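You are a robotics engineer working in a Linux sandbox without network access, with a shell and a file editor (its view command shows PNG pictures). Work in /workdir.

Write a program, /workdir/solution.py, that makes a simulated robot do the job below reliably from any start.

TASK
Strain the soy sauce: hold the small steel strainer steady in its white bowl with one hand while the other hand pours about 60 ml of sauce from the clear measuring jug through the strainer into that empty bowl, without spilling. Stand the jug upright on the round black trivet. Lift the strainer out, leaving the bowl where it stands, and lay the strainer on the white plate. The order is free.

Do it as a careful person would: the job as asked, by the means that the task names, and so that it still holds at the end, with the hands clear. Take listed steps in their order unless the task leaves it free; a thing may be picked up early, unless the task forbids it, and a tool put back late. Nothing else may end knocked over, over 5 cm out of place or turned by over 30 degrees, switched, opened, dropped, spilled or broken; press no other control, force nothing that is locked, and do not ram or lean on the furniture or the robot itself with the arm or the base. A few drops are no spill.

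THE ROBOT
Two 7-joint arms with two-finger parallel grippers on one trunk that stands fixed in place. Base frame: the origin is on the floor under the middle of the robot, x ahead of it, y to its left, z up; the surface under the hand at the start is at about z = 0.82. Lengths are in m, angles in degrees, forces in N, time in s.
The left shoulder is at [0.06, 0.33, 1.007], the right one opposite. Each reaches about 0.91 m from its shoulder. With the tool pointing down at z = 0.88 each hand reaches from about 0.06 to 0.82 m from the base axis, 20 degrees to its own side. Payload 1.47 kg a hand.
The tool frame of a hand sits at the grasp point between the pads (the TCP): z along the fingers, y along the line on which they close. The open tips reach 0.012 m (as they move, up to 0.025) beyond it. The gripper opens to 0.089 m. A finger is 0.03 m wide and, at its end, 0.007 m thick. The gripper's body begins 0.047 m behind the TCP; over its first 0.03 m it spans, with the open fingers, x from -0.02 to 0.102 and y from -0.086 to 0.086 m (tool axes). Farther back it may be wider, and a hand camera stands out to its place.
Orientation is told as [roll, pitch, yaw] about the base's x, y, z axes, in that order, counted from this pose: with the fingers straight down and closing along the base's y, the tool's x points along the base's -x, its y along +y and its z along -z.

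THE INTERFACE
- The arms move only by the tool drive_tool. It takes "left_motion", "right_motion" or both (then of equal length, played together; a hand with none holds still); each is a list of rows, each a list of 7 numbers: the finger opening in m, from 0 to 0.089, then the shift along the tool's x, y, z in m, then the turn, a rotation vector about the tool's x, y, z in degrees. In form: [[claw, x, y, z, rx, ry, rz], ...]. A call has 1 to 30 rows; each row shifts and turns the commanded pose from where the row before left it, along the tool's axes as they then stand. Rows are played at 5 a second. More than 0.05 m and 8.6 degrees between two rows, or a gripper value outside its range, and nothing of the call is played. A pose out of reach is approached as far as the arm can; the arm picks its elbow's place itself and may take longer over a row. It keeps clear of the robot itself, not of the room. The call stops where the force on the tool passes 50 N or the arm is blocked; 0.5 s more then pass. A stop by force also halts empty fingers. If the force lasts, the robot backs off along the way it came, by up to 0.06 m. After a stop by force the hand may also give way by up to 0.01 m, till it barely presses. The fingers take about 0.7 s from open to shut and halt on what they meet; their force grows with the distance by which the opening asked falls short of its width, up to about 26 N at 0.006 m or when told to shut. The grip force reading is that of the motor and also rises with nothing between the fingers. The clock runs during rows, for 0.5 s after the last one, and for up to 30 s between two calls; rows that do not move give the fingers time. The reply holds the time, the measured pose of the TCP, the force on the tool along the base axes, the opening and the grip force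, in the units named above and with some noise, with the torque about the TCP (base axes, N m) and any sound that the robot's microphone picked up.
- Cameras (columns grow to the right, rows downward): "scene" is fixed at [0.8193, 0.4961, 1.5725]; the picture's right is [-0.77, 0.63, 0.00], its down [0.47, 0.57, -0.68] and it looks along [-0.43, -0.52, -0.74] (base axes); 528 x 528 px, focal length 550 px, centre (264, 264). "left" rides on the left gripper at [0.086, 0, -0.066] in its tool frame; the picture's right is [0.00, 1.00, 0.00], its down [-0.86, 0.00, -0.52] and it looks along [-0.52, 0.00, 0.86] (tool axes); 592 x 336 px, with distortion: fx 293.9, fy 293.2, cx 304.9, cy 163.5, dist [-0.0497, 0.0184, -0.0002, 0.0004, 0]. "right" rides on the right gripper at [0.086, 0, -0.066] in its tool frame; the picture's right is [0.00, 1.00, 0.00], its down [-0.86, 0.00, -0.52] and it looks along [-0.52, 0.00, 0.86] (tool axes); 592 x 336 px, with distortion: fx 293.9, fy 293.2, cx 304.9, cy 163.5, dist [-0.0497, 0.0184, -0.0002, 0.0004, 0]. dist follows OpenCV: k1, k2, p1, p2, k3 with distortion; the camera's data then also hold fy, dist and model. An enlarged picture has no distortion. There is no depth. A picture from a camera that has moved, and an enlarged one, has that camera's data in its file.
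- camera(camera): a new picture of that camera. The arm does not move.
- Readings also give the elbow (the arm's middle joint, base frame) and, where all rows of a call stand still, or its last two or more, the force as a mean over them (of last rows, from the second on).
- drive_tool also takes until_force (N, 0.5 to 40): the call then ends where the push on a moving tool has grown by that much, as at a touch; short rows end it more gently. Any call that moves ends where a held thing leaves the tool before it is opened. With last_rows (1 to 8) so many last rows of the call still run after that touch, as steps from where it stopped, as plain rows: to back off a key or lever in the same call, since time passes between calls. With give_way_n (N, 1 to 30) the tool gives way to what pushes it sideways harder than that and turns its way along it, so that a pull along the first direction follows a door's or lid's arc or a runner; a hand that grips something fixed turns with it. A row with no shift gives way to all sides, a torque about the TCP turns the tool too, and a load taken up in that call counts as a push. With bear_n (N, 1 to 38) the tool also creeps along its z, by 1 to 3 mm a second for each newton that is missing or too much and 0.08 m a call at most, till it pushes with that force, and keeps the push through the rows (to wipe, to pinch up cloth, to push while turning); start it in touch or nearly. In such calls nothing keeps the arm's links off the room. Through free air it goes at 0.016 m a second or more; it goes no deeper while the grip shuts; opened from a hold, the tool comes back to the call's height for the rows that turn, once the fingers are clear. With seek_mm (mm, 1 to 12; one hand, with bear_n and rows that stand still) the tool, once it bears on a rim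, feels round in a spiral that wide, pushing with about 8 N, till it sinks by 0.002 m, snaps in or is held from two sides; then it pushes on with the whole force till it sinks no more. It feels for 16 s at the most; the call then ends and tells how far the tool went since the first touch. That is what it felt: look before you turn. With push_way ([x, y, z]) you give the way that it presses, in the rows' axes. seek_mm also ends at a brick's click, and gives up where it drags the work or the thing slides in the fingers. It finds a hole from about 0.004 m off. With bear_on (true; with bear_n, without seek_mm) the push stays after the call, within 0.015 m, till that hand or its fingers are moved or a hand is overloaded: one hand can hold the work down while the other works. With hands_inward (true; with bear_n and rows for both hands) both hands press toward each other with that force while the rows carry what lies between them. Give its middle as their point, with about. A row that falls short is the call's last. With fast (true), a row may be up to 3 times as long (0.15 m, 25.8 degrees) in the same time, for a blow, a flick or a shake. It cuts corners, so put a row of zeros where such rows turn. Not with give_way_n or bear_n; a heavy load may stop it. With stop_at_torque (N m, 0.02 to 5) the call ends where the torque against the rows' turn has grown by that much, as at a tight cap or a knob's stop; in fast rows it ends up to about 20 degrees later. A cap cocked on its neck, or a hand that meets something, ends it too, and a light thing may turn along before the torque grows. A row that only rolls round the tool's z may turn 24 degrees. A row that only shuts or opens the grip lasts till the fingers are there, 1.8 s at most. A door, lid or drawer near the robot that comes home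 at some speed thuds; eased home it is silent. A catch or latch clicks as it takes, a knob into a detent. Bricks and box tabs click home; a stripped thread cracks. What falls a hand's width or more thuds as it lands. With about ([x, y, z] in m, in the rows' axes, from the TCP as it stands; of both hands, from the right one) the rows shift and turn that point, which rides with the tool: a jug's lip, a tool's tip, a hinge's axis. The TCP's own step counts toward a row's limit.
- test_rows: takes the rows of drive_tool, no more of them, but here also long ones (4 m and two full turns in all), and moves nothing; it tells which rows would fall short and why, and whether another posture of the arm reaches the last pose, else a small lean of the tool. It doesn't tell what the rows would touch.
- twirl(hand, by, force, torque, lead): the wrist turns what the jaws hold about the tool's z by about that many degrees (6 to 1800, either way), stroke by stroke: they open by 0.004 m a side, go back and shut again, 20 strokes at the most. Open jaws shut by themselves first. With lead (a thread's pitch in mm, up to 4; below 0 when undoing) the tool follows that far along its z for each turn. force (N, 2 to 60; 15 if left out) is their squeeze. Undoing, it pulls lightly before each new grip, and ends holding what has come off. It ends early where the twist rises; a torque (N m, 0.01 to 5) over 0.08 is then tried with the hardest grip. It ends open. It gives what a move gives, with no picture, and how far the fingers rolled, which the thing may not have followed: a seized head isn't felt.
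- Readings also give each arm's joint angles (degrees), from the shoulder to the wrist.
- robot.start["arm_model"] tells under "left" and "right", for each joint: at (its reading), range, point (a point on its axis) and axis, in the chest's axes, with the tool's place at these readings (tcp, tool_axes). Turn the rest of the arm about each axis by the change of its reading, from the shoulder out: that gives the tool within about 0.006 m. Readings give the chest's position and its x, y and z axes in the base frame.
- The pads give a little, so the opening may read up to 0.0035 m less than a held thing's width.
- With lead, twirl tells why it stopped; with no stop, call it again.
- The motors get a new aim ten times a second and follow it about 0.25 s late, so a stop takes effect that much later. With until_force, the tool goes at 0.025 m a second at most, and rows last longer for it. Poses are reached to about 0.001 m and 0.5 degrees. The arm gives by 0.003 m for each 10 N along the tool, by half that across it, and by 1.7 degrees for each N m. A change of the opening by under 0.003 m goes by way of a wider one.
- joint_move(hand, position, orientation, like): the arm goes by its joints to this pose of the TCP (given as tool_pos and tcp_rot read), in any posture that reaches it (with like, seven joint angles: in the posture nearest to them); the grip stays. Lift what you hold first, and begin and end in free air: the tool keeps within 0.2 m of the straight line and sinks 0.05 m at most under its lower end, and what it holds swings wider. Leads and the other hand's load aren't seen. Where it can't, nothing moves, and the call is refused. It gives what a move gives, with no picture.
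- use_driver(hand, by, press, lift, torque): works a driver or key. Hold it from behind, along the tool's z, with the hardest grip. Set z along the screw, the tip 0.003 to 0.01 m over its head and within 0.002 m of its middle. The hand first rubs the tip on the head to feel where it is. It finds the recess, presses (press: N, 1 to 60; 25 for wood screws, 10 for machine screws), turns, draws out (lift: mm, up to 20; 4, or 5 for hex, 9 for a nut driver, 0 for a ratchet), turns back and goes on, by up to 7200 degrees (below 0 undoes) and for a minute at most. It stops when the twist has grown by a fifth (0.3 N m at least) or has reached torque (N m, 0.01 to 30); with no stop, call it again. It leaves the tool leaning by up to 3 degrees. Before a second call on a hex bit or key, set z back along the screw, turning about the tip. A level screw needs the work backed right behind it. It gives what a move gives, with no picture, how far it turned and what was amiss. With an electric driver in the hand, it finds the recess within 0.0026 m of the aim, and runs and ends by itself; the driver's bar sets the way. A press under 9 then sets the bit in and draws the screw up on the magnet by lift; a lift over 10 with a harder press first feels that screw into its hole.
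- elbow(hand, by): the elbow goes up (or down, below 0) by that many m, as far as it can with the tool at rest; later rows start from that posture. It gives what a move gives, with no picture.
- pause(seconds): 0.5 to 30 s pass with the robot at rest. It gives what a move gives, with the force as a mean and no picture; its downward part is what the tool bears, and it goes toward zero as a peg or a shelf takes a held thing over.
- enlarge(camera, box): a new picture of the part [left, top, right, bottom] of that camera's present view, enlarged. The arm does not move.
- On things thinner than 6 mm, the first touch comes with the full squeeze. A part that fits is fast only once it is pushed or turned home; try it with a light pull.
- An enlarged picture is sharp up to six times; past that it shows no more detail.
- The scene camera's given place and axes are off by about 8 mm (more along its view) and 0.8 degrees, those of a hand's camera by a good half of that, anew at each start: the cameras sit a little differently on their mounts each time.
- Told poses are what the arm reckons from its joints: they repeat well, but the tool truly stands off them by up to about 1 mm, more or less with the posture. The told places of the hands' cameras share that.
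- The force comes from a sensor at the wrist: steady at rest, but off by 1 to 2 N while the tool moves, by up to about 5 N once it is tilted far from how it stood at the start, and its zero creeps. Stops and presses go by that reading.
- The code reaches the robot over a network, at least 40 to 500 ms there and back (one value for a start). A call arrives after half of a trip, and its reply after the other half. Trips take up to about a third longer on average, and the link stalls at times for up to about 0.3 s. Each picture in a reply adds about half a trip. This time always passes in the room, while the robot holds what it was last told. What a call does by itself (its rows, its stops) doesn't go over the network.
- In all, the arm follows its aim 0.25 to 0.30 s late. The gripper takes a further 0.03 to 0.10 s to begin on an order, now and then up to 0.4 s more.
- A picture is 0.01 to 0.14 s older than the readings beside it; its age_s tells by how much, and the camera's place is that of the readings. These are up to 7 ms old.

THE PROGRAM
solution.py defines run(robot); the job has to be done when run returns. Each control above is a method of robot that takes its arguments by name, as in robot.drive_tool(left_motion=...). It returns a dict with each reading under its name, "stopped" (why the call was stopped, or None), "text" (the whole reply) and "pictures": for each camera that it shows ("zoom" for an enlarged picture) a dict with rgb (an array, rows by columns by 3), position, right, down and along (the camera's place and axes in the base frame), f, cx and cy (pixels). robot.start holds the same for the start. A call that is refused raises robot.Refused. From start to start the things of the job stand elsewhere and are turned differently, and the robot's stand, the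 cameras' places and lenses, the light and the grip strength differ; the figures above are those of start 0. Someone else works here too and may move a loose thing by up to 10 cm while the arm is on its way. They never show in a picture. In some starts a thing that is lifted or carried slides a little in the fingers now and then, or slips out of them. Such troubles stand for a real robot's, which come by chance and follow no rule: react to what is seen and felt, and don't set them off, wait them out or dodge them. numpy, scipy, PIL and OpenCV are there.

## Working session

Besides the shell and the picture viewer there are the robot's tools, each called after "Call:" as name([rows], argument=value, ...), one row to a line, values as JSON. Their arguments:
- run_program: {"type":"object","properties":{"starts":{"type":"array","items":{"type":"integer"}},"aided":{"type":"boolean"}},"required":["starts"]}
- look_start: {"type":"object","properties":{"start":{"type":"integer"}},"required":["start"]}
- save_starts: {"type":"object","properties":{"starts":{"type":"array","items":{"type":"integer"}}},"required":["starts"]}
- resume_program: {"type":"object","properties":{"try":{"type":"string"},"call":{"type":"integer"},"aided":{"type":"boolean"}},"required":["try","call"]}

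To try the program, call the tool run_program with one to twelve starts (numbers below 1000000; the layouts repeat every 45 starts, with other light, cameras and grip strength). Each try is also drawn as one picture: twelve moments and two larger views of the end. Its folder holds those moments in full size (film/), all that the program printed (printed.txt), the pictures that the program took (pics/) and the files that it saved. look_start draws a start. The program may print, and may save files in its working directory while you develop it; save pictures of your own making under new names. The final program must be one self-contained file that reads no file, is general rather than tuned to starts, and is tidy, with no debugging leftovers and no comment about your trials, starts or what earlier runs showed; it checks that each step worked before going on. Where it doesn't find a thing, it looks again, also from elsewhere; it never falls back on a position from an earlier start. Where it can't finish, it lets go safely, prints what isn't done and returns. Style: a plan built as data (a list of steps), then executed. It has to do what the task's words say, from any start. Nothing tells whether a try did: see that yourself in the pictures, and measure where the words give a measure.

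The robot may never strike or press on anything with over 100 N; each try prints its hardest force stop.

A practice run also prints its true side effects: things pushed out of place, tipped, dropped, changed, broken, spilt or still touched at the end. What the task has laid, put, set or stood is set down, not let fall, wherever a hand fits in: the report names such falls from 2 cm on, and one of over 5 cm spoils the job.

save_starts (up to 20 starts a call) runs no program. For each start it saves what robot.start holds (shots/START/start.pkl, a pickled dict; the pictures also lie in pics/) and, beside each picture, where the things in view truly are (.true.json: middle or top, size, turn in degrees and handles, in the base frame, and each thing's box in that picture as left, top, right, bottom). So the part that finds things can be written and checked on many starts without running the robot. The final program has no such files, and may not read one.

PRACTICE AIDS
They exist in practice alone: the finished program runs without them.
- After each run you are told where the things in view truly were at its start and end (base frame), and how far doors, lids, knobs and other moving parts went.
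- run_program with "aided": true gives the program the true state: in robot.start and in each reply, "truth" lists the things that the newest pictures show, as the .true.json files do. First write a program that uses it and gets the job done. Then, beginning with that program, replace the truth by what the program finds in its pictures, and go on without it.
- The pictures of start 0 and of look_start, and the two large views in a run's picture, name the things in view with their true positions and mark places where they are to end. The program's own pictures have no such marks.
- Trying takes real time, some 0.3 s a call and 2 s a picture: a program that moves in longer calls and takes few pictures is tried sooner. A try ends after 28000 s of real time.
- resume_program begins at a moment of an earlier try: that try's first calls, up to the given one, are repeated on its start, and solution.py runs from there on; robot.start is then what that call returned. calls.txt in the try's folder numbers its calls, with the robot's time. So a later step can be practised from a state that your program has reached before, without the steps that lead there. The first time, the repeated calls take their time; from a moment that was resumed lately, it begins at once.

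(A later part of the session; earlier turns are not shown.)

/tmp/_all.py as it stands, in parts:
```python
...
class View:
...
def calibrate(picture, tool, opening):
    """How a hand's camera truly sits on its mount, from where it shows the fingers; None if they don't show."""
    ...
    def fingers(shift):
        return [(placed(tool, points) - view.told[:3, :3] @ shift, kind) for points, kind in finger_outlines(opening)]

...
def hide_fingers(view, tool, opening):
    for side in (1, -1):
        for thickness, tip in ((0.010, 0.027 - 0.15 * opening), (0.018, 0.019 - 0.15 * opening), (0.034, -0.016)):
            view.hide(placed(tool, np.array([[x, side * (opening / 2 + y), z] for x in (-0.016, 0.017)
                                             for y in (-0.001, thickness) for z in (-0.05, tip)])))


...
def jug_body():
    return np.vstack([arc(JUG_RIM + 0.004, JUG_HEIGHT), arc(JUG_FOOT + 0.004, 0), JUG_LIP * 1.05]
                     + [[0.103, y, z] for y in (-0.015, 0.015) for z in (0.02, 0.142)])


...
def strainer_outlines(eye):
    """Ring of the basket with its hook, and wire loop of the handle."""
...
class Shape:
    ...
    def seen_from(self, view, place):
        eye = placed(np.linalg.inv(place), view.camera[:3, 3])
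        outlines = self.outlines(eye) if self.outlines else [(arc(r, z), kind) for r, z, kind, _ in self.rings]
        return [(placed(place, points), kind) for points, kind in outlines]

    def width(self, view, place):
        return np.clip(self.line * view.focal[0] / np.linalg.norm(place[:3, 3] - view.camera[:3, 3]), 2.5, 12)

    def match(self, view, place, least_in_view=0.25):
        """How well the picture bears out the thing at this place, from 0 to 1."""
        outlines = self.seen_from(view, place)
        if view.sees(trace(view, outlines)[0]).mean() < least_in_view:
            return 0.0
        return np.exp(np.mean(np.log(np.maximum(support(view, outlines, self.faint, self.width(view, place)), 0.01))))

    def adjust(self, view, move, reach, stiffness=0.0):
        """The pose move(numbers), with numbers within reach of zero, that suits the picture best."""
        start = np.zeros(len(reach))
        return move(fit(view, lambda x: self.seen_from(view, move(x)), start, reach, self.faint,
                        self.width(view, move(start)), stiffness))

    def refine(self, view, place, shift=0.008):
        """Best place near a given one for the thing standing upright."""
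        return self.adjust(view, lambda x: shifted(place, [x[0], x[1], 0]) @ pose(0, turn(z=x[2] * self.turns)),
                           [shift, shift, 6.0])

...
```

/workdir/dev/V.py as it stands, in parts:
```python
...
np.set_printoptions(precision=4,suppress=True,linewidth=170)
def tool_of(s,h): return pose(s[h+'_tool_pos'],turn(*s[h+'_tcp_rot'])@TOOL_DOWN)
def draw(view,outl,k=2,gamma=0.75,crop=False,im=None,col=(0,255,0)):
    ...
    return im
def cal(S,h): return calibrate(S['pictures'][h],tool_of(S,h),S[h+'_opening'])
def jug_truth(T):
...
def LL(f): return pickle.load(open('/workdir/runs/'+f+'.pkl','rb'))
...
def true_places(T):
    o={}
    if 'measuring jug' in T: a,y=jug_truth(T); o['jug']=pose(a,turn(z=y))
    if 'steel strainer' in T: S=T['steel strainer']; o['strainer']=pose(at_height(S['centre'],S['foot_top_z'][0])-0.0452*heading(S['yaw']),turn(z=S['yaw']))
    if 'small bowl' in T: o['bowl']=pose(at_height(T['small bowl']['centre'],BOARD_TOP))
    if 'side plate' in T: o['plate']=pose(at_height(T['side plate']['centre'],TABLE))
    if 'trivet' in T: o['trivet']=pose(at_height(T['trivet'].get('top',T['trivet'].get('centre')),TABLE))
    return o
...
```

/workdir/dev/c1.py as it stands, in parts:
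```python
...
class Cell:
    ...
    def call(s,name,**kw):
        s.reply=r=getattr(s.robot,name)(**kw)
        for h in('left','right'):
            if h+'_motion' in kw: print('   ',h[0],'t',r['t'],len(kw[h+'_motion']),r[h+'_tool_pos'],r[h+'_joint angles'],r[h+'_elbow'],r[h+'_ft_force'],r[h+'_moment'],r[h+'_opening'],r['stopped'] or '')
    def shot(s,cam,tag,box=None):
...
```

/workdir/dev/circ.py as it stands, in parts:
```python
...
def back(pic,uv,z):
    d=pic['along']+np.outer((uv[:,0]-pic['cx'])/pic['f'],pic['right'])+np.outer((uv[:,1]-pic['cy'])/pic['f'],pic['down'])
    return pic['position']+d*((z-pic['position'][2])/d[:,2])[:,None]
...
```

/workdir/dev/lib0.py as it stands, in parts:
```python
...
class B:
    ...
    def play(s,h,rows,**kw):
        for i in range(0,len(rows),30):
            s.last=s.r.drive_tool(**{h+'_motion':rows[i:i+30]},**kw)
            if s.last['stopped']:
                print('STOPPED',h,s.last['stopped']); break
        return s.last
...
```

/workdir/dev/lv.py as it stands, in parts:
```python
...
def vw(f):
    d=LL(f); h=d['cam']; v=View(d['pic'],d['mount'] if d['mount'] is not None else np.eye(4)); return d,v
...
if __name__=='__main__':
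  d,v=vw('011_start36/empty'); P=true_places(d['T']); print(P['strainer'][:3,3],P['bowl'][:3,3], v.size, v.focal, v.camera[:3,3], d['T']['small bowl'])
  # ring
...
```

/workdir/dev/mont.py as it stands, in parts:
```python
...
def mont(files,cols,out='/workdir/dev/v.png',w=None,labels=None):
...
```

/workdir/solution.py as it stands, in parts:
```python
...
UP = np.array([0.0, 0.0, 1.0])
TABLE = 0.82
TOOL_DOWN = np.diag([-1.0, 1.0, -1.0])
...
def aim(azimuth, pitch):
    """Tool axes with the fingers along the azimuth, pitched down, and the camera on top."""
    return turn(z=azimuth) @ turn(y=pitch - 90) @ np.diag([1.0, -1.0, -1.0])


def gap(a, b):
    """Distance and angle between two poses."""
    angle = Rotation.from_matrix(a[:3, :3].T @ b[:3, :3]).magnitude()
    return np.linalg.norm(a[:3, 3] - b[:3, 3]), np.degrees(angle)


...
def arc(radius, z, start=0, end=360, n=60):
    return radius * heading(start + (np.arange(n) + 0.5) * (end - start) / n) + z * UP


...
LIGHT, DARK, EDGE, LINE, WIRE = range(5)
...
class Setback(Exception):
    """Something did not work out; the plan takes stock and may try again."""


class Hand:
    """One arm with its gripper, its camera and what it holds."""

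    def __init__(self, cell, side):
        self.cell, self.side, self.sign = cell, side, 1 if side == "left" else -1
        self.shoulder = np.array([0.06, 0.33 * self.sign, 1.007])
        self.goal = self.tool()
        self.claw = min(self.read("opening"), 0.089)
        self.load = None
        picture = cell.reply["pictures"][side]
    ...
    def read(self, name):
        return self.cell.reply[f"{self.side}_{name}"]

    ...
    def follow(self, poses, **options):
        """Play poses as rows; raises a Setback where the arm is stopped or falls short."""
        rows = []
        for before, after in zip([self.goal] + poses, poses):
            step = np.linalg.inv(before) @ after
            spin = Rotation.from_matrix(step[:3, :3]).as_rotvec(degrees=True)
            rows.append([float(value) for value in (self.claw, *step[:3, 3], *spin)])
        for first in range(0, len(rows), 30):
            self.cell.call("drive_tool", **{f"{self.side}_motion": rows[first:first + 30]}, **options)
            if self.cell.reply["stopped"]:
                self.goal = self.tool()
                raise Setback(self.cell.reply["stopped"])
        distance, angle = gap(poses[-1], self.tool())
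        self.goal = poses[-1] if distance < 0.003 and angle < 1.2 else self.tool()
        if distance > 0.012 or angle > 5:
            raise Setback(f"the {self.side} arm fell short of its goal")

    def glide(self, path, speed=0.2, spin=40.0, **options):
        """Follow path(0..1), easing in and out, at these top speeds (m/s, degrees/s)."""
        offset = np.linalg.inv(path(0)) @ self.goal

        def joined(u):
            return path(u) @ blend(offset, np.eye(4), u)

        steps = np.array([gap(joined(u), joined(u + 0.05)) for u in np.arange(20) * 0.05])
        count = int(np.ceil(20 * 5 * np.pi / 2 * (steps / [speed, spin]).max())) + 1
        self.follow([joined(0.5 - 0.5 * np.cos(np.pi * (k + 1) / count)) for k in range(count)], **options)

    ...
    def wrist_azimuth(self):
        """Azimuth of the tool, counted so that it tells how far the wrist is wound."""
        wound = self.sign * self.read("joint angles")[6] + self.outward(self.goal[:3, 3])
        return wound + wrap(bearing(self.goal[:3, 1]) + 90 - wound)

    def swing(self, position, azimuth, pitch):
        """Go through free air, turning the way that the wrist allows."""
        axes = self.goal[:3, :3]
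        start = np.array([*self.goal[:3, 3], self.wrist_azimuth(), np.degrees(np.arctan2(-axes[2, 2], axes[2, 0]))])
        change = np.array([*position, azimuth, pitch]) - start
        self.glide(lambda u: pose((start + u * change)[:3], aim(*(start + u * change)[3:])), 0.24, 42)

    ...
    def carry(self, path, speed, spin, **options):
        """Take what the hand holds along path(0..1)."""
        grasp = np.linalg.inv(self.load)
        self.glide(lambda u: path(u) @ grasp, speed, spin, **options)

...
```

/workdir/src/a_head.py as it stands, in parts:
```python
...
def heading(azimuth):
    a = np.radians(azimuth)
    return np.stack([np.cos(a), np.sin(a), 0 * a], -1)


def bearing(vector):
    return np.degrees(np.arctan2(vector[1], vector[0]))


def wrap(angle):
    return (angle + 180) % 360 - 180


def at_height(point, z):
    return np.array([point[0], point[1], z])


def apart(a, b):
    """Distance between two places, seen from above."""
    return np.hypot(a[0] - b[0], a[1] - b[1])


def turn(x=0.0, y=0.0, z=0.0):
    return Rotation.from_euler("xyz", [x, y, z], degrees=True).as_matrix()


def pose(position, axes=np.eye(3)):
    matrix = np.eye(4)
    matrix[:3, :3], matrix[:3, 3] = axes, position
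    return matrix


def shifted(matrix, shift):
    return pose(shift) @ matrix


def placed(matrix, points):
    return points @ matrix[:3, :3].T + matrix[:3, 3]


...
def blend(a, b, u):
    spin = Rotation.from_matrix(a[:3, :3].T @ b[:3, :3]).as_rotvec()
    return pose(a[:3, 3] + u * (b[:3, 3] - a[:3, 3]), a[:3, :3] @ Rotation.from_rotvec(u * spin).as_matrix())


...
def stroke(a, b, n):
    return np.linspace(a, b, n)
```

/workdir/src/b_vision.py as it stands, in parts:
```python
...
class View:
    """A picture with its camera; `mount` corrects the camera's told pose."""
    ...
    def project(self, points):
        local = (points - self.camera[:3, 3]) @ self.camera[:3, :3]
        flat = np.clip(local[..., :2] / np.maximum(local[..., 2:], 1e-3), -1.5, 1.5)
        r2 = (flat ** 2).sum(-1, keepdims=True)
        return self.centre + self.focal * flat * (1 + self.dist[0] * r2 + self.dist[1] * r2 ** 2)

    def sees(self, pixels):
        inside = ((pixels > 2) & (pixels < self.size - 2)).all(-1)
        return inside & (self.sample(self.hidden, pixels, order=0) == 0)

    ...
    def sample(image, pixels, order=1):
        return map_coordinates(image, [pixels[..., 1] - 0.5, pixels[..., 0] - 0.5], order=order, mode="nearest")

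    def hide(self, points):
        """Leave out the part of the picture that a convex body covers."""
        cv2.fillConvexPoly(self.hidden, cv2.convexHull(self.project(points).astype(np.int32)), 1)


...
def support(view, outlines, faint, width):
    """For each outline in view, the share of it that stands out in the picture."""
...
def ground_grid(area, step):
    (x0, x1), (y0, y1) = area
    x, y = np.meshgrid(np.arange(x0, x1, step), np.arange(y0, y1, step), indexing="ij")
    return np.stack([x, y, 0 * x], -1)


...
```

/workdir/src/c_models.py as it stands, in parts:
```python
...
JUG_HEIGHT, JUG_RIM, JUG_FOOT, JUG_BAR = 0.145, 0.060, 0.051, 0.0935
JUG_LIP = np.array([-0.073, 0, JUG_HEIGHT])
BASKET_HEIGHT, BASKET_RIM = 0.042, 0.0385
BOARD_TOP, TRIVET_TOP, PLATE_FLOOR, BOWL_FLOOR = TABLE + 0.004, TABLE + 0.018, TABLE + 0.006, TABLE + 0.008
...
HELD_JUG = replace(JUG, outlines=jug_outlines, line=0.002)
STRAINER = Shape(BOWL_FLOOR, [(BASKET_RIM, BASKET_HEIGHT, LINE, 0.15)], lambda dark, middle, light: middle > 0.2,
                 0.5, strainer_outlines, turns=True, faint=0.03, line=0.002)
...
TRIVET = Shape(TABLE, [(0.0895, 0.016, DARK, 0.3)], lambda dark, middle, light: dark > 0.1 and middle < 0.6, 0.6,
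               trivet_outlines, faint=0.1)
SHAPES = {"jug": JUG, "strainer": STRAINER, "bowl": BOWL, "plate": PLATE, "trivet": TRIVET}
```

```bash
cd /workdir/src; cat > d_robot.py <<'EOF'


# ------------------------------------------------------------------- robot

class Setback(Exception):
    """Something did not work out; the plan takes stock and may try again."""


def require(condition, complaint):
    if not condition:
        raise Setback(complaint)


class Hand:
    """One arm with its gripper, its camera and what it holds."""

    def __init__(self, cell, side, thing, gape, thickness):
        self.cell, self.side, self.sign = cell, side, 1 if side == "left" else -1
        self.thing, self.gape, self.thickness = thing, gape, thickness
        self.shoulder = np.array([0.06, 0.33 * self.sign, 1.007])
        self.goal = self.tool()
        self.claw = min(self.read("opening"), 0.089)
        self.load = None
        picture = cell.reply["pictures"][side]
        self.mount = calibrate(picture, self.goal, self.read("opening"))
        self.lens = np.linalg.inv(self.goal) @ View(picture).told

    def read(self, name):
        return self.cell.reply[f"{self.side}_{name}"]

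    def tool(self):
        return pose(self.read("tool_pos"), turn(*self.read("tcp_rot")) @ TOOL_DOWN)

    def outward(self, point):
        return bearing(point - self.shoulder)

    def follow(self, poses, **options):
        """Play poses as rows; raises a Setback where the arm is stopped or falls short."""
        rows = []
        for before, after in zip([self.goal] + poses, poses):
            step = np.linalg.inv(before) @ after
            spin = Rotation.from_matrix(step[:3, :3]).as_rotvec(degrees=True)
            rows.append([float(value) for value in (self.claw, *step[:3, 3], *spin)])
        for first in range(0, len(rows), 30):
            self.cell.call("drive_tool", **{f"{self.side}_motion": rows[first:first + 30]}, **options)
            if self.cell.reply["stopped"]:
                self.goal = self.tool()
                raise Setback(self.cell.reply["stopped"])
        distance, angle = gap(poses[-1], self.tool())
        self.goal = poses[-1] if distance < 0.003 and angle < 1.2 else self.tool()
        require(distance < 0.012 and angle < 5, f"the {self.side} arm fell short of its goal")

    def glide(self, path, speed=0.2, spin=40.0, **options):
        """Follow path(0..1), easing in and out, at these top speeds (m/s, degrees/s)."""
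        offset = np.linalg.inv(path(0)) @ self.goal

        def joined(u):
            return path(u) @ blend(offset, np.eye(4), u)

        steps = np.array([gap(joined(u), joined(u + 0.05)) for u in np.arange(20) * 0.05])
        count = int(np.ceil(20 * 5 * np.pi / 2 * (steps / [speed, spin]).max())) + 1
        self.follow([joined(0.5 - 0.5 * np.cos(np.pi * (k + 1) / count)) for k in range(count)], **options)

    def move(self, goal, speed=0.2, spin=40.0, **options):
        start = self.goal
        self.glide(lambda u: blend(start, goal, u), speed, spin, **options)

    def shift(self, by, speed=0.2, **options):
        self.move(shifted(self.goal, by), speed, **options)

    def rise(self, height):
        if self.goal[2, 3] < height - 0.005:
            self.shift((height - self.goal[2, 3]) * UP)

    def raise_elbow(self):
        """Bring the elbow back on top, where it keeps clear of the table and of the other arm."""
        with suppress(self.cell.robot.Refused):
            self.cell.reply = self.cell.robot.elbow(hand=self.side, by=0.2)

    def wrist_azimuth(self):
        """Azimuth of the tool, counted so that it tells how far the wrist is wound."""
        wound = self.sign * self.read("joint angles")[6] + self.outward(self.goal[:3, 3])
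        return wound + wrap(bearing(self.goal[:3, 1]) + 90 - wound)

    def swing(self, position, azimuth, pitch):
        """Go through free air, turning the way that the wrist allows."""
        axes = self.goal[:3, :3]
        start = np.array([*self.goal[:3, 3], self.wrist_azimuth(), np.degrees(np.arctan2(-axes[2, 2], axes[2, 0]))])
        change = np.array([*position, azimuth, pitch]) - start
        self.glide(lambda u: pose((start + u * change)[:3], aim(*(start + u * change)[3:])), 0.24, 42)

    def watch(self, point, distance, slope, azimuth=0.0):
        """Take a picture of a place, looking down by `slope` from this far."""
        pitch = slope - np.degrees(np.arccos(self.lens[2, 2]))
        self.swing(point - aim(azimuth, pitch) @ (self.lens[:3, 3] + distance * self.lens[:3, 2]), azimuth, pitch)
        return self.look()

    def look(self):
        picture = self.cell.call("camera", camera=self.side)["pictures"][self.side]
        if self.mount is None and self.read("opening") > 0.085:
            self.mount = calibrate(picture, self.tool(), self.read("opening"))
        view = self.view_of(picture)
        hide_fingers(view, self.tool(), self.read("opening"))
        return view

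    def enlarge(self, box):
        return self.view_of(self.cell.call("enlarge", camera=self.side, box=box)["pictures"]["zoom"])

    def view_of(self, picture):
        return View(picture, np.eye(4) if self.mount is None else self.mount)

    def grip(self, opening):
        self.claw = opening
        self.follow([self.goal])
        return self.read("opening")

    def take(self, place):
        """Shut the fingers on this hand's thing, which stands at `place`."""
        self.grip(0)
        require(self.holds(), f"the fingers missed the {self.thing}")
        self.load = np.linalg.inv(self.goal) @ place

    def holds(self):
        return self.claw == 0 and self.thickness[0] < self.read("opening") < self.thickness[1]

    def held(self):
        return self.goal @ self.load

    def carry(self, path, speed, spin, **options):
        """Take what the hand holds along path(0..1)."""
        grasp = np.linalg.inv(self.load)
        self.glide(lambda u: path(u) @ grasp, speed, spin, **options)
        require(self.holds(), f"the {self.thing} has left the fingers")

    def bring(self, place, speed, spin=20.0, **options):
        start = self.held()
        self.carry(lambda u: blend(start, place, u), speed, spin, **options)

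    def upthrust(self):
        self.cell.call("pause", seconds=0.6)
        return self.read("ft_force")[2]

    def lower(self, depth, push):
        """Go down by at most `depth`, till what lies below pushes back with `push`; False if nothing does."""
        free, floor = self.upthrust(), self.goal[2, 3] - depth
        for _ in range(5):
            with suppress(Setback):
                self.shift((floor - self.goal[2, 3]) * UP, 0.012, until_force=push + 1)
            if self.upthrust() - free > push:
                return True
            if self.goal[2, 3] < floor + 0.002:
                break
        return False

    def let_go(self):
        """Open the fingers and draw them back from what they held."""
        if self.load is not None:
            held = self.held()
            self.cell.places[self.thing] = self.cell.standing(self.thing, held[:3, 3], bearing(held[:3, 0]))
            self.load = None
        if self.claw == 0:
            self.grip(self.gape)
        if self.goal[2, 3] < 1.0:
            self.move(self.goal @ pose([0, 0, -0.05]), 0.08)
        self.rise(1.07)


WHOLE_TABLE = [(0.15, 1.0), (-0.7, 0.6)]
# Where to look for things: the hand, the place on the table, the camera's distance and its slope.
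LOOKOUTS = [("right", (0.42, -0.38), 0.48, 85), ("left", (0.68, 0.12), 0.45, 72), ("left", (0.45, 0.14), 0.50, 85),
            ("left", (0.55, 0.34), 0.45, 78), ("left", (0.45, 0.0), 0.42, 88), ("right", (0.70, 0.0), 0.42, 65),
            ("right", (0.45, -0.15), 0.42, 85)]


def around(point, reach):
    return [(point[0] - reach, point[0] + reach), (point[1] - reach, point[1] + reach)]


class Cell:
    """The robot, and what it knows of the table."""

    def __init__(self, robot):
        self.robot, self.reply = robot, robot.start
        self.left = Hand(self, "left", "jug", 0.03, (0.006, 0.015))
        self.right = Hand(self, "right", "strainer", 0.055, (0.02, 0.034))
        self.places = dict.fromkeys(SHAPES)
        self.poured = 0.0
        self.done = set()

    def call(self, name, **arguments):
        try:
            self.reply = getattr(self.robot, name)(**arguments)
        except self.robot.Refused as refusal:
            raise Setback(str(refusal)) from refusal
        return self.reply

    def standing(self, name, spot, yaw=0.0):
        """Pose of a thing that stands upright at this spot, on whatever lies there."""
        trivet = self.places["trivet"]
        raised = name == "jug" and trivet is not None and apart(spot, trivet[:3, 3]) < 0.06
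        return pose(at_height(spot, TRIVET_TOP if raised else SHAPES[name].base), turn(z=yaw))

    def spot(self, name, view, near, reach=0.14, least_in_view=0.5):
        """Look for a thing in a view, within reach of a place, and note it if it is there."""
        place = SHAPES[name].find(view, around(near, reach), self.standing(name, near)[2, 3], least_in_view)
        if place is not None:
            self.places[name] = self.standing(name, place[:3, 3], bearing(place[:3, 0]))
        return place is not None

    def find(self, name, view, least_in_view=0.5):
        """Place of a thing that should be in this view; if it isn't, it counts as lost."""
        if not self.spot(name, view, self.places[name][:3, 3], least_in_view=least_in_view):
            self.places[name] = None
            raise Setback(f"the {name} is not where it was")
        return self.places[name]

    def confirm(self, name, view):
        """Exact place of a thing, from a view close by."""
        shape = SHAPES[name]
        place = shape.refine(view, self.places[name], 0.004)
        require(shape.match(view, place) >= shape.enough, f"the {name} does not show where it was")
        self.places[name] = place
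        return place

    def look_out(self, side, point, distance, slope):
        hand = getattr(self, side)
        hand.let_go()
        return hand.watch(at_height(point, TABLE), distance, slope)

    def search(self, names):
        """Look down on the table with the free hands till these things are found."""
        for side, point, distance, slope in LOOKOUTS:
            lost = [name for name in names if self.places[name] is None]
            if lost and getattr(self, side).load is None:
                view = self.look_out(side, point, distance, slope)
                for name in lost:
                    self.spot(name, view, point, 0.27, 0.6)

    def where(self, name):
        self.search([name])
        require(self.places[name] is not None, f"the {name} was not found")
        return self.places[name]
EOF
cat > e_steps.py <<'EOF'


# ------------------------------------------------------------------ the jug

PINCH = np.array([0.087, 0, 0.122])
JUG_GRASP = pose([JUG_BAR, 0, 0.101], aim(-90, 12)) @ pose([0, 0, -0.012])
HOVER = 0.022


def clearances(view, jug):
    """A function that tells how far places on the table lie from anything in the view but the jug."""
    view.hide(placed(jug, jug_body() * [1.15, 1.15, 1]))
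    step = 0.004
    grid = ground_grid(WHOLE_TABLE, step) + TABLE * UP
    pixels = view.project(grid)
    slope = np.hypot(*np.gradient(cv2.GaussianBlur(view.grey, (0, 0), 1.0)))
    hidden = view.sample(cv2.dilate(view.hidden, np.ones((11, 11), np.uint8)), pixels, order=0) > 0
    edges = (view.sample(slope, pixels) > 0.04) & view.sees(pixels) & ~hidden
    distance = cv2.distanceTransform((~edges).astype(np.uint8), cv2.DIST_L2, 5) * step
    return lambda points: view.sample(distance, (points - grid[0, 0])[..., 1::-1] / step + 0.5)


def awkwardness(cell, jug):
    """How far the jug stands from where the left hand can take it from the side; 0 where it can."""
    grasp = jug @ JUG_GRASP
    wrist = placed(grasp, np.array([0, 0, -0.25]))
    span = apart(wrist, cell.left.shoulder)
    bend = wrap(bearing(grasp[:3, 2]) - cell.left.outward(wrist) - 90)
    faults = [0.29 - span, span - 0.55, 0.15 - wrist[0], (abs(bend) - 50) / 200,
              cell.places["bowl"][1, 3] + 0.08 - jug[1, 3], (abs(wrap(bearing(jug[:3, 0]) - 130)) - 35) / 200]
    return np.maximum(faults, 0).sum()


def best_stand(cell, jug, clearance):
    """Where to slide and turn the jug: handy, with room around it, and by a free way."""
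    def cost(place):
        way = stroke(jug[:3, 3], place[:3, 3], 12)
        cramped = max(0, 0.12 - clearance(way)[-1]) + 5 * max(0, min(0.065, clearance(way)[0]) - clearance(way).min())
        return awkwardness(cell, place) + cramped + 0.05 * apart(way[0], way[-1]) + 1e-4 * abs(bearing(place[:3, 0]) - 150)

    spots = ground_grid([(0.3, 0.6), (0.0, 0.4)], 0.015).reshape(-1, 3) + TABLE * UP
    spots = [jug[:3, 3]] + ([] if jug[2, 3] > TABLE + 0.01 else list(spots))
    return min((pose(spot, turn(z=yaw)) for spot in spots for yaw in (130, 140, 150, 160)), key=cost)


def sight_jug(cell):
    """Place of the jug, from close above it."""
    for _ in range(2):
        guess = cell.where("jug")[:3, 3]
        jug = cell.find("jug", cell.left.watch(guess + [-0.015, 0, JUG_HEIGHT], 0.22, 88))
        if apart(guess, jug[:3, 3]) < 0.03:
            break
    return jug


def slide_jug(cell, jug, goal):
    """Pinch the handle from above, slide the jug over the table and turn it as far as the wrist allows."""
    hand = cell.left
    yaw = bearing(jug[:3, 0])
    first, last = (hand.outward(placed(place, PINCH)) for place in (jug, goal))
    options = [(yaw + 180 * k, wrap(bearing(goal[:3, 0]) - yaw) + 360 * m) for k in range(-2, 3) for m in (-1, 0, 1)]
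    azimuth, angle = min(options, key=lambda option: max(abs(option[0] - first), abs(sum(option) - last)))
    azimuth += 180 * np.sign(first - azimuth) * (max(abs(azimuth - first), abs(azimuth - last)) > 160)
    angle = np.clip(azimuth + angle, last - 160, last + 160) - azimuth
    pinch = np.linalg.inv(jug) @ pose(placed(jug, PINCH), aim(azimuth, 90))
    hand.claw = 0.05
    hand.swing(placed(jug, PINCH) + 0.1 * UP, azimuth, 90)
    jug = cell.confirm("jug", hand.look())
    hand.move(shifted(jug @ pinch, 0.04 * UP))
    hand.move(jug @ pinch, 0.05, until_force=8)
    try:
        require(0.017 < hand.grip(0) < 0.027, "the fingers missed the jug's handle")
        way = goal[:3, 3] - jug[:3, 3]
        hand.glide(lambda u: shifted(jug, u * way + 0.002 * UP) @ pinch, 0.08)
        hand.glide(lambda u: shifted(jug, way + 0.002 * UP) @ pose(0, turn(z=u * angle)) @ pinch, 0.08)
        hand.shift(-0.002 * UP)
    finally:
        cell.places["jug"] = shifted(hand.goal @ np.linalg.inv(pinch), 0)
        cell.places["jug"] = cell.standing("jug", cell.places["jug"][:3, 3], bearing(cell.places["jug"][:3, 0]))
        hand.grip(0.05)
    hand.shift(0.13 * UP)
    return cell.confirm("jug", hand.look())


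def regard_jug(hand):
    """Find how the jug sits in the fingers."""
    view, tool = hand.look(), hand.tool()
    view.hidden[:] = 0
    for reach in (1, 2.5):
        jug = HELD_JUG.adjust(view, lambda x: tool @ pose(x[:3], turn(*x[3:])) @ hand.load,
                              reach * np.array([0.008, 0.002, 0.008, 4, 6, 4]), 0.03)
        if HELD_JUG.match(view, jug) >= HELD_JUG.enough:
            hand.load = np.linalg.inv(tool) @ jug
            return
    raise Setback("the jug does not show in the fingers")


def upright_jug(hand, spot):
    """The jug over this spot, turned the way that suits the arm."""
    return pose(spot, turn(z=max(100, 122 + hand.outward(spot))))


def take_jug(cell):
    """Grip the jug's handle from the side, and hold the jug just over the trivet."""
    hand = cell.left
    if hand.load is not None:
        return
    cell.look_out(*LOOKOUTS[0])
    for name in ("bowl", "trivet", "jug"):
        cell.where(name)
    overview = cell.look_out(*LOOKOUTS[2])
    jug = sight_jug(cell)
    clearance = clearances(overview, jug)
    goal = best_stand(cell, jug, clearance)
    for _ in range(2):
        if gap(jug, goal)[0] > 0.02 or gap(jug, goal)[1] > 12 and awkwardness(cell, jug) > 0:
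            jug = slide_jug(cell, jug, goal)
    ready = pose([0, 0, -0.06])
    hand.claw = hand.gape
    hand.swing((jug @ JUG_GRASP @ ready)[:3, 3] + 0.14 * UP, bearing(jug[:3, 0]) - 90, 12)
    hand.raise_elbow()
    hand.move(jug @ JUG_GRASP @ ready, 0.1)
    hand.raise_elbow()
    jug = cell.confirm("jug", hand.look())
    hand.move(jug @ JUG_GRASP, 0.04, until_force=8)
    hand.take(jug)
    hand.bring(shifted(jug, 0.025 * UP), 0.04)
    regard_jug(hand)
    hover = upright_jug(hand, at_height(cell.places["trivet"][:3, 3], TRIVET_TOP + HOVER))
    hand.bring(pose(at_height(jug[:3, 3], hover[2, 3]), jug[:3, :3]), 0.04)
    hand.bring(blend(hand.held(), hover, 0.5), 0.1)
    hand.raise_elbow()
    hand.bring(hover, 0.1)
    hand.raise_elbow()


def sight_trivet(cell):
    """Place of the trivet while the jug hangs over it."""
    known = cell.where("trivet")
    for hand in (cell.right, cell.left):
        view = hand.look()
        view.hide(placed(cell.left.held(), jug_body()))
        place = TRIVET.refine(view, known, 0.005)
        if TRIVET.match(view, place, 0.2) >= TRIVET.enough and gap(place, known)[0] < 0.014:
            return known
    cell.places["trivet"] = None
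    if cell.right.load is not None:
        cell.right.let_go()
    return cell.where("trivet")


def stand_jug(cell):
    hand = cell.left
    hand.bring(upright_jug(hand, at_height(cell.where("trivet")[:3, 3], TRIVET_TOP + HOVER)), 0.1)
    hand.raise_elbow()
    regard_jug(hand)
    goal = upright_jug(hand, at_height(sight_trivet(cell)[:3, 3], TRIVET_TOP))
    hand.bring(shifted(goal, HOVER * UP), 0.08)
    hand.bring(shifted(goal, 0.01 * UP), 0.03)
    if not hand.lower(0.018, 2.5):
        hand.bring(shifted(goal, HOVER * UP), 0.04)
        cell.places["trivet"] = None
        raise Setback("the jug did not come to rest on the trivet")
    hand.let_go()


def check_jug(cell):
    trivet = cell.where("trivet")
    view = cell.left.watch(at_height(trivet[:3, 3], TRIVET_TOP + 0.08), 0.32, 72, 10)
    jug = cell.find("jug", view)
    view.hide(placed(jug, jug_body()))
    trivet = TRIVET.refine(view, trivet)
    if TRIVET.match(view, trivet, 0.2) < TRIVET.enough:
        cell.places["trivet"] = None
        trivet = cell.where("trivet")
    require(apart(jug[:3, 3], trivet[:3, 3]) < 0.03, "the jug does not stand in the middle of the trivet")
    cell.look_out(*LOOKOUTS[3])


# ------------------------------------------------------------- the strainer

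STRAINER_GRASP = pose([0.1145, 0, BASKET_HEIGHT + 0.002], aim(180, 22)) @ pose([0, 0, -0.01])


def take_strainer(cell):
    """Grip the wire handle of the strainer from behind."""
    hand = cell.right
    if hand.load is not None:
        return
    if cell.places["strainer"] is None:
        cell.places["strainer"] = cell.standing("strainer", cell.where("bowl")[:3, 3], 180)
    guess = cell.places["strainer"]
    hand.claw = hand.gape
    hand.swing(placed(guess, np.array([0.145, 0, 0.21])), bearing(-guess[:3, 0]), 30)
    hand.raise_elbow()
    view = hand.look()
    cell.spot("bowl", view, cell.where("bowl")[:3, 3])
    strainer = cell.find("strainer", view)
    hand.move(shifted(strainer @ STRAINER_GRASP @ pose([0, 0, -0.02]), 0.04 * UP))
    hand.raise_elbow()
    strainer = cell.confirm("strainer", hand.look())
    hand.move(strainer @ STRAINER_GRASP, 0.05, until_force=8)
    hand.take(strainer)


def strainer_in_hand(hand, view):
    """Pose of the held strainer; it may have slid in the fingers or tipped about them."""
    tool = hand.tool()

    def fitted(pitch):
        return STRAINER.adjust(view, lambda x: tool @ pose(x[:3], turn(x[3], x[4] + pitch, 0)) @ hand.load,
                               [0.006, 0.002, 0.008, 2, 4], 0.03)

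    for pitch in (0, -8, 8, -16, -24, -32):
        place = fitted(pitch)
        if STRAINER.match(view, place) >= STRAINER.enough:
            return place
    raise Setback("the strainer does not show in the fingers")


def plate_azimuth(hand, plate):
    """The way for the hand to point when it lays the strainer on the plate."""
    def strain(azimuth):
        wrist = plate - 0.32 * heading(azimuth)
        return (abs(apart(wrist, hand.shoulder) - 0.43) + 2 * max(0, 0.17 - wrist[0])
                + (not 50 < hand.outward(wrist) - azimuth < 155))

    return min(range(-115, 21, 5), key=strain)


def lay_strainer(cell):
    """Lift the strainer out, let it drain, and lay it on the plate."""
    hand = cell.right
    plate = cell.where("plate")[:3, 3]

    def over(spot, height):
        azimuth = plate_azimuth(hand, spot)
        return pose(at_height(spot + 0.027 * heading(azimuth), height), turn(z=azimuth + 180))

    height = BOWL_FLOOR + 0.058
    hand.bring(pose(at_height(hand.held()[:3, 3], height), hand.held()[:3, :3]), 0.04)
    cell.call("pause", seconds=2)
    droop = max(0, height - strainer_in_hand(hand, hand.look())[2, 3])
    hand.shift(1.4 * droop * UP, 0.04)
    hand.bring(blend(hand.held(), over(plate, PLATE_FLOOR + 0.04 + 1.4 * droop), 0.5), 0.15, 30)
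    hand.raise_elbow()
    for _ in range(3):
        hand.bring(over(plate, PLATE_FLOOR + 0.04 + 1.4 * droop), 0.15, 30)
        hand.raise_elbow()
        before, plate = plate, cell.find("plate", hand.look(), 0.3)[:3, 3]
        if apart(before, plate) < 0.02:
            break
    hand.bring(over(plate, PLATE_FLOOR - 0.001), 0.04)
    hand.let_go()


def check_strainer(cell):
    strainer = cell.places["strainer"]
    view = cell.right.watch(at_height(cell.where("plate")[:3, 3], 0.85), 0.33, 70, bearing(-strainer[:3, 0]))
    strainer, plate = cell.find("strainer", view), cell.find("plate", view)
    require(apart(strainer[:3, 3], plate[:3, 3]) < 0.05, "the strainer does not lie on the plate")


# ------------------------------------------------------------------ pouring

WANTED = 60.0
# The far wall of the basket from its mesh up: radius, height, and the ml in the bowl when the sauce stands there.
WALL = np.array([[0.020, 0.0035, 10], [0.0245, 0.0045, 18], [0.0285, 0.009, 39], [0.0300, 0.0153, 75],
                 [0.0340, 0.030, 165]])


class Gauge:
    """Reads how much is in the bowl from how high the sauce stands in the basket, seen by the hand that holds it."""

    def __init__(self, hand):
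        self.hand = hand
        view = hand.look()
        basket = strainer_in_hand(hand, view)
        middle = view.project(placed(basket, BASKET_HEIGHT * UP))
        left, top = (int(value) for value in np.clip(middle - [110, 68], 0, view.size - [220, 125]))
        self.box = [left, top, left + 220, top + 125]
        ring = replace(STRAINER, outlines=lambda eye: strainer_outlines(eye)[:1])
        self.basket = ring.adjust(hand.enlarge(self.box), lambda x: shifted(basket, x), [0.002] * 3, 0.02)
        self.marks = np.arange(10.0, 165.0)
        radii, heights = (np.interp(self.marks, WALL[:, 2], WALL[:, k]) for k in (0, 1))
        self.points = placed(self.basket, np.array([arc(r, z, 135, 225, 21) for r, z in zip(radii, heights)]))

    def read(self):
        view = self.hand.enlarge(self.box)
        pixels = view.project(self.points)
        red, blue = (np.log(view.sample(view.rgb[..., k], pixels) + 8) for k in (0, 2))
        dim, brown = (shade - np.median(shade[-30:], 0) for shade in (-blue, red - blue))
        wet = np.median((dim > 0.4) & (brown > 0.15), 1) > 0.5
        return self.marks[wet].max() if wet.any() else 0.0


def tilted(hand, basket, angle):
    """The jug tipped by this angle: its lip comes over the basket, and its foot stays clear of the trivet."""
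    ring = placed(basket, BASKET_HEIGHT * UP)
    onset = min(1, angle / 55)
    yaw = 90 + (1 - onset) * (bearing(upright_jug(hand, ring + [0, 0.15, 0])[:3, 0]) - 90)
    drop = -(turn(y=-angle) @ ([-JUG_FOOT, 0, 0] - JUG_LIP))[2]
    lip = at_height(ring, max(ring[2] + 0.022, TRIVET_TOP + HOVER + drop))
    return pose(lip + (0.006 + 0.07 * (1 - onset) ** 2) * heading(yaw), turn(y=-angle, z=yaw)) @ pose(-JUG_LIP)


def pour(cell):
    """Tip the jug little by little till the gauge shows the wanted amount."""
    hand, gauge = cell.left, Gauge(cell.right)
    require(apart(gauge.basket[:3, 3], cell.where("bowl")[:3, 3]) < 0.022, "the strainer does not sit in the bowl")
    angle = 0.0

    def tip(goal, spin):
        nonlocal angle
        start, angle = angle, goal
        hand.carry(lambda u: tilted(hand, gauge.basket, start + u * (goal - start)), 0.15, spin)

    regard_jug(hand)
    hand.bring(tilted(hand, gauge.basket, 0), 0.08)
    try:
        tip(52, 20)
        hand.raise_elbow()
        regard_jug(hand)
        tip(56, 8)
        cell.poured, before = gauge.read(), cell.poured
        while cell.poured + 0.5 * (cell.poured - before) < WANTED - 1:
            require(angle < 85, "no more sauce comes")
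            require(cell.right.holds(), "the strainer has left the fingers")
            tip(angle + (1.3 if cell.poured == 0 else np.clip((WANTED - 6 - cell.poured) / 40, 0.15, 0.8)), 5)
            cell.poured, before = gauge.read(), cell.poured
    finally:
        if hand.holds():
            tip(max(0, angle - 12), 20)
            cell.call("pause", seconds=1)
            cell.poured = gauge.read()
            tip(0, 20)
    require(cell.poured > WANTED - 8, "too little has been poured")
EOF
cat > f_plan.py <<'EOF'


# ----------------------------------------------------------------- the plan

def survey(cell):
    names = ["plate", "bowl", "trivet", "jug"]
    cell.search(names)
    require(all(cell.places[name] is not None for name in names), "not everything was found")


PLAN = [
    ("find the things on the table", [survey]),
    ("pour about 60 ml through the strainer", [take_jug, take_strainer, pour]),
    ("stand the jug on the trivet", [take_jug, stand_jug, check_jug]),
    ("lay the strainer on the plate", [take_strainer, lay_strainer, check_strainer]),
]
TRIES = 4


def take_stock(cell):
    """After a setback, a hand that holds nothing draws back."""
    for hand in (cell.right, cell.left):
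        if hand.load is None or not hand.holds():
            with suppress(Setback):
                hand.let_go()


def put_down(hand):
    """Set down what a hand still holds, and leave the hand clear."""
    with suppress(Setback):
        if hand.load is not None:
            held = hand.held()
            hand.bring(pose(held[:3, 3], turn(z=bearing(held[:3, 0]))), 0.05)
            hand.lower(held[2, 3] - TABLE + 0.003, 2.0)
    with suppress(Setback):
        hand.let_go()


def attempt(cell, goal, actions):
    for _ in range(TRIES):
        try:
            for action in actions:
                action(cell)
            return True
        except Setback as setback:
            print(f"{goal}: {setback}")
            take_stock(cell)
    return False


def run(robot):
    cell = Cell(robot)
    undone = [goal for goal, actions in PLAN if not attempt(cell, goal, actions)]
    for hand in (cell.left, cell.right):
        put_down(hand)
    print(f"About {cell.poured:.0f} ml are in the bowl.")
    for goal in undone:
        print(f"Not done: {goal}.")
EOF
cd ../dev; cat > g1.py <<'EOF'
from lv import *
class H:
    def __init__(s,run): s.run=run; s.next='empty'; s.d=LL(run+'/sgrip'); s.load=s.d['load']@pose([-0.0035,0,0]); s.load=np.linalg.inv(s.tool())@true_places(s.d['T'])['strainer']
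    def tool(s): return tool_of(s.d['state'],'right')
    def look(s):
        v=vw(s.run+'/sgrip')[1]; hide_fingers(v,s.tool(),0.029); return v
    def enlarge(s,box): return vw(s.run+'/'+s.next)[1]
h=H('011_start36'); print(list(h.d['state'].keys())); v=h.look(); p=strainer_in_hand(h,v); print(p[:3,3],(h.tool()@h.load)[:3,3],STRAINER.match(v,p),support(v,STRAINER.seen_from(v,p),0.03,STRAINER.width(v,p)))
ims=[draw(v,STRAINER.seen_from(v,p),k=1)]
g=Gauge(h); print(g.basket[:3,3],g.box)
for n in ['empty','p66','p68','p69','p70','p71','p72','pend']:
    h.next=n; print(n,g.read()); v=h.enlarge(0); ims.append(draw(v,[(g.points[k],DARK) for k in (0,8,29,50,65,150)]+STRAINER.seen_from(v,g.basket)[:1],k=1))
mont(ims,3)
EOF
python g1.py
```

```text
Traceback (most recent call last):
  File "/workdir/dev/g1.py", line 8, in <module>
    h=H('011_start36'); print(list(h.d['state'].keys())); v=h.look(); p=strainer_in_hand(h,v); print(p[:3,3],(h.tool()@h.load)[:3,3],STRAINER.match(v,p),support(v,STRAINER.seen_from(v,p),0.03,STRAINER.width(v,p)))
  File "/workdir/dev/g1.py", line 3, in __init__
    def __init__(s,run): s.run=run; s.next='empty'; s.d=LL(run+'/sgrip'); s.load=s.d['load']@pose([-0.0035,0,0]); s.load=np.linalg.inv(s.tool())@true_places(s.d['T'])['strainer']
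                                                                                                                                       ~~~~~~^^
  File "/workdir/dev/g1.py", line 4, in tool
    def tool(s): return tool_of(s.d['state'],'right')
                        ~~~~~~~^^^^^^^^^^^^^^^^^^^^^^
  File "/workdir/dev/V.py", line 8, in tool_of
    def tool_of(s,h): return pose(s[h+'_tool_pos'],turn(*s[h+'_tcp_rot'])@TOOL_DOWN)
                                  ~^^^^^^^^^^^^^^^
KeyError: 'right_tool_pos'
```

View /workdir/dev/v.png

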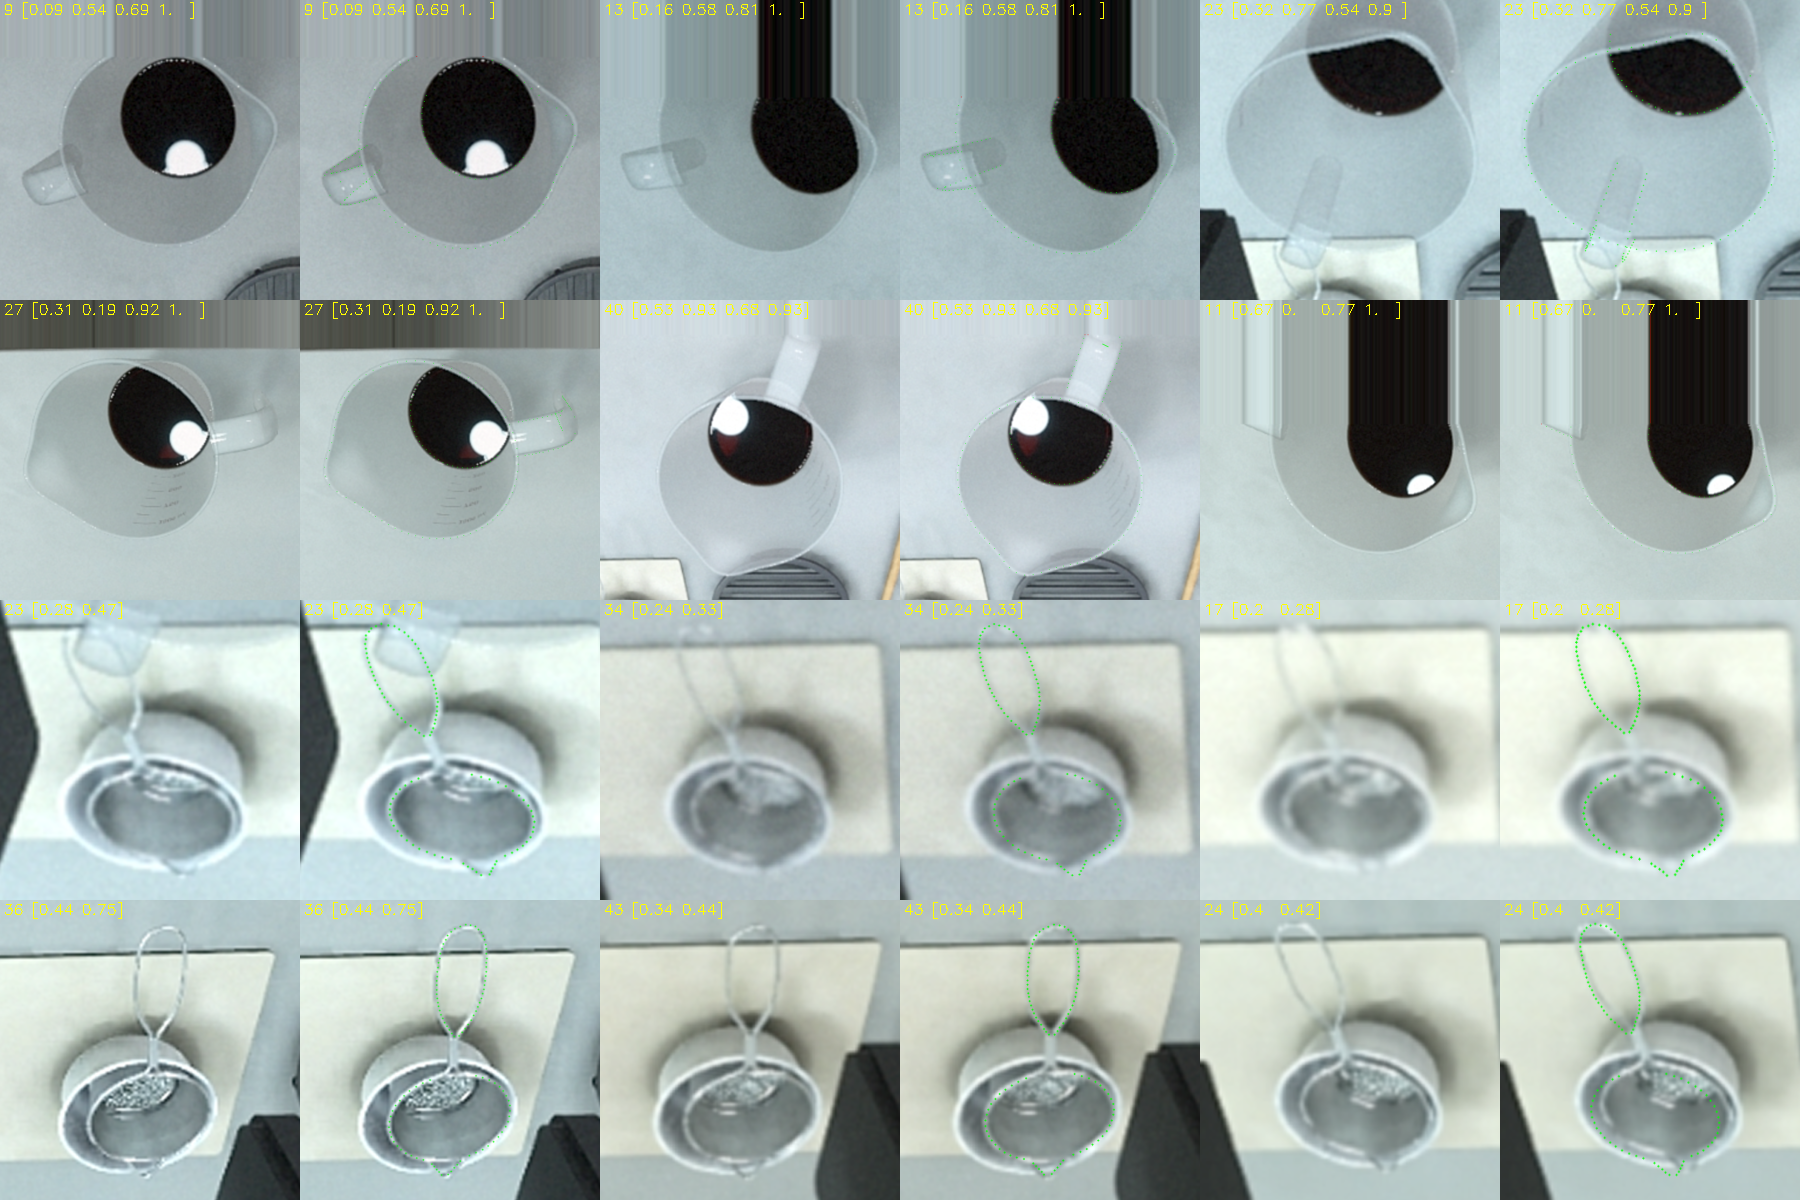

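```bash
cd /workdir/src; python - <<'EOF'
d=open('d_robot.py').read()
d=d.replace('''            self.reply = getattr(self.robot, name)(**arguments)
        except''','''            self.reply = {**self.reply, **getattr(self.robot, name)(**arguments)}
        except''')
d=d.replace('''        with suppress(self.cell.robot.Refused):
            self.cell.reply = self.cell.robot.elbow(hand=self.side, by=0.2)
''','''        with suppress(Setback):
            self.cell.call("elbow", hand=self.side, by=0.2)
''')
d=d.replace('''        picture = self.cell.call("camera", camera=self.side)["pictures"][self.side]
        if self.mount is None and self.read("opening") > 0.085:
            self.mount = calibrate(picture, self.tool(), self.read("opening"))
        view = self.view_of(picture)
        hide_fingers(view, self.tool(), self.read("opening"))
        return view
''','''        picture = self.cell.call("camera", camera=self.side)["pictures"][self.side]
        if self.mount is None and self.read("opening") > 0.085:
            self.mount = calibrate(picture, self.tool(), self.read("opening"))
        view = self.view_of(picture)
        hide_fingers(view, self.tool_in(view), self.read("opening"))
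        return view

    def tool_in(self, view):
        """Where the tool stood for this view."""
        return view.told @ np.linalg.inv(self.lens)
''')
open('d_robot.py','w').write(d)
e=open('e_steps.py').read()
e=e.replace("    view, tool = hand.look(), hand.tool()\n","    view = hand.look()\n    tool = hand.tool_in(view)\n").replace("    tool = hand.tool()\n\n    def fitted","    tool = hand.tool_in(view)\n\n    def fitted")
open('e_steps.py','w').write(e)
EOF
cd ../dev; sed -i "s/s.d\['state'\],'right')/s.d['last'],'right')\n    def tool_in(s,v): return s.tool()/" g1.py; python g1.py
```

```text
['stopped', 'text', 'taken', 'truth']
[0.613  0.0121 0.828 ] [0.6139 0.0105 0.828 ] 0.6475417707203036 [np.float64(0.64), np.float64(0.6551724137931034)]
[0.6135 0.0118 0.827 ] [195, 4, 415, 129]
empty 0.0
p66 0.0
p68 0.0
p69 33.0
p70 51.0
p71 65.0
p72 76.0
pend 78.0
```

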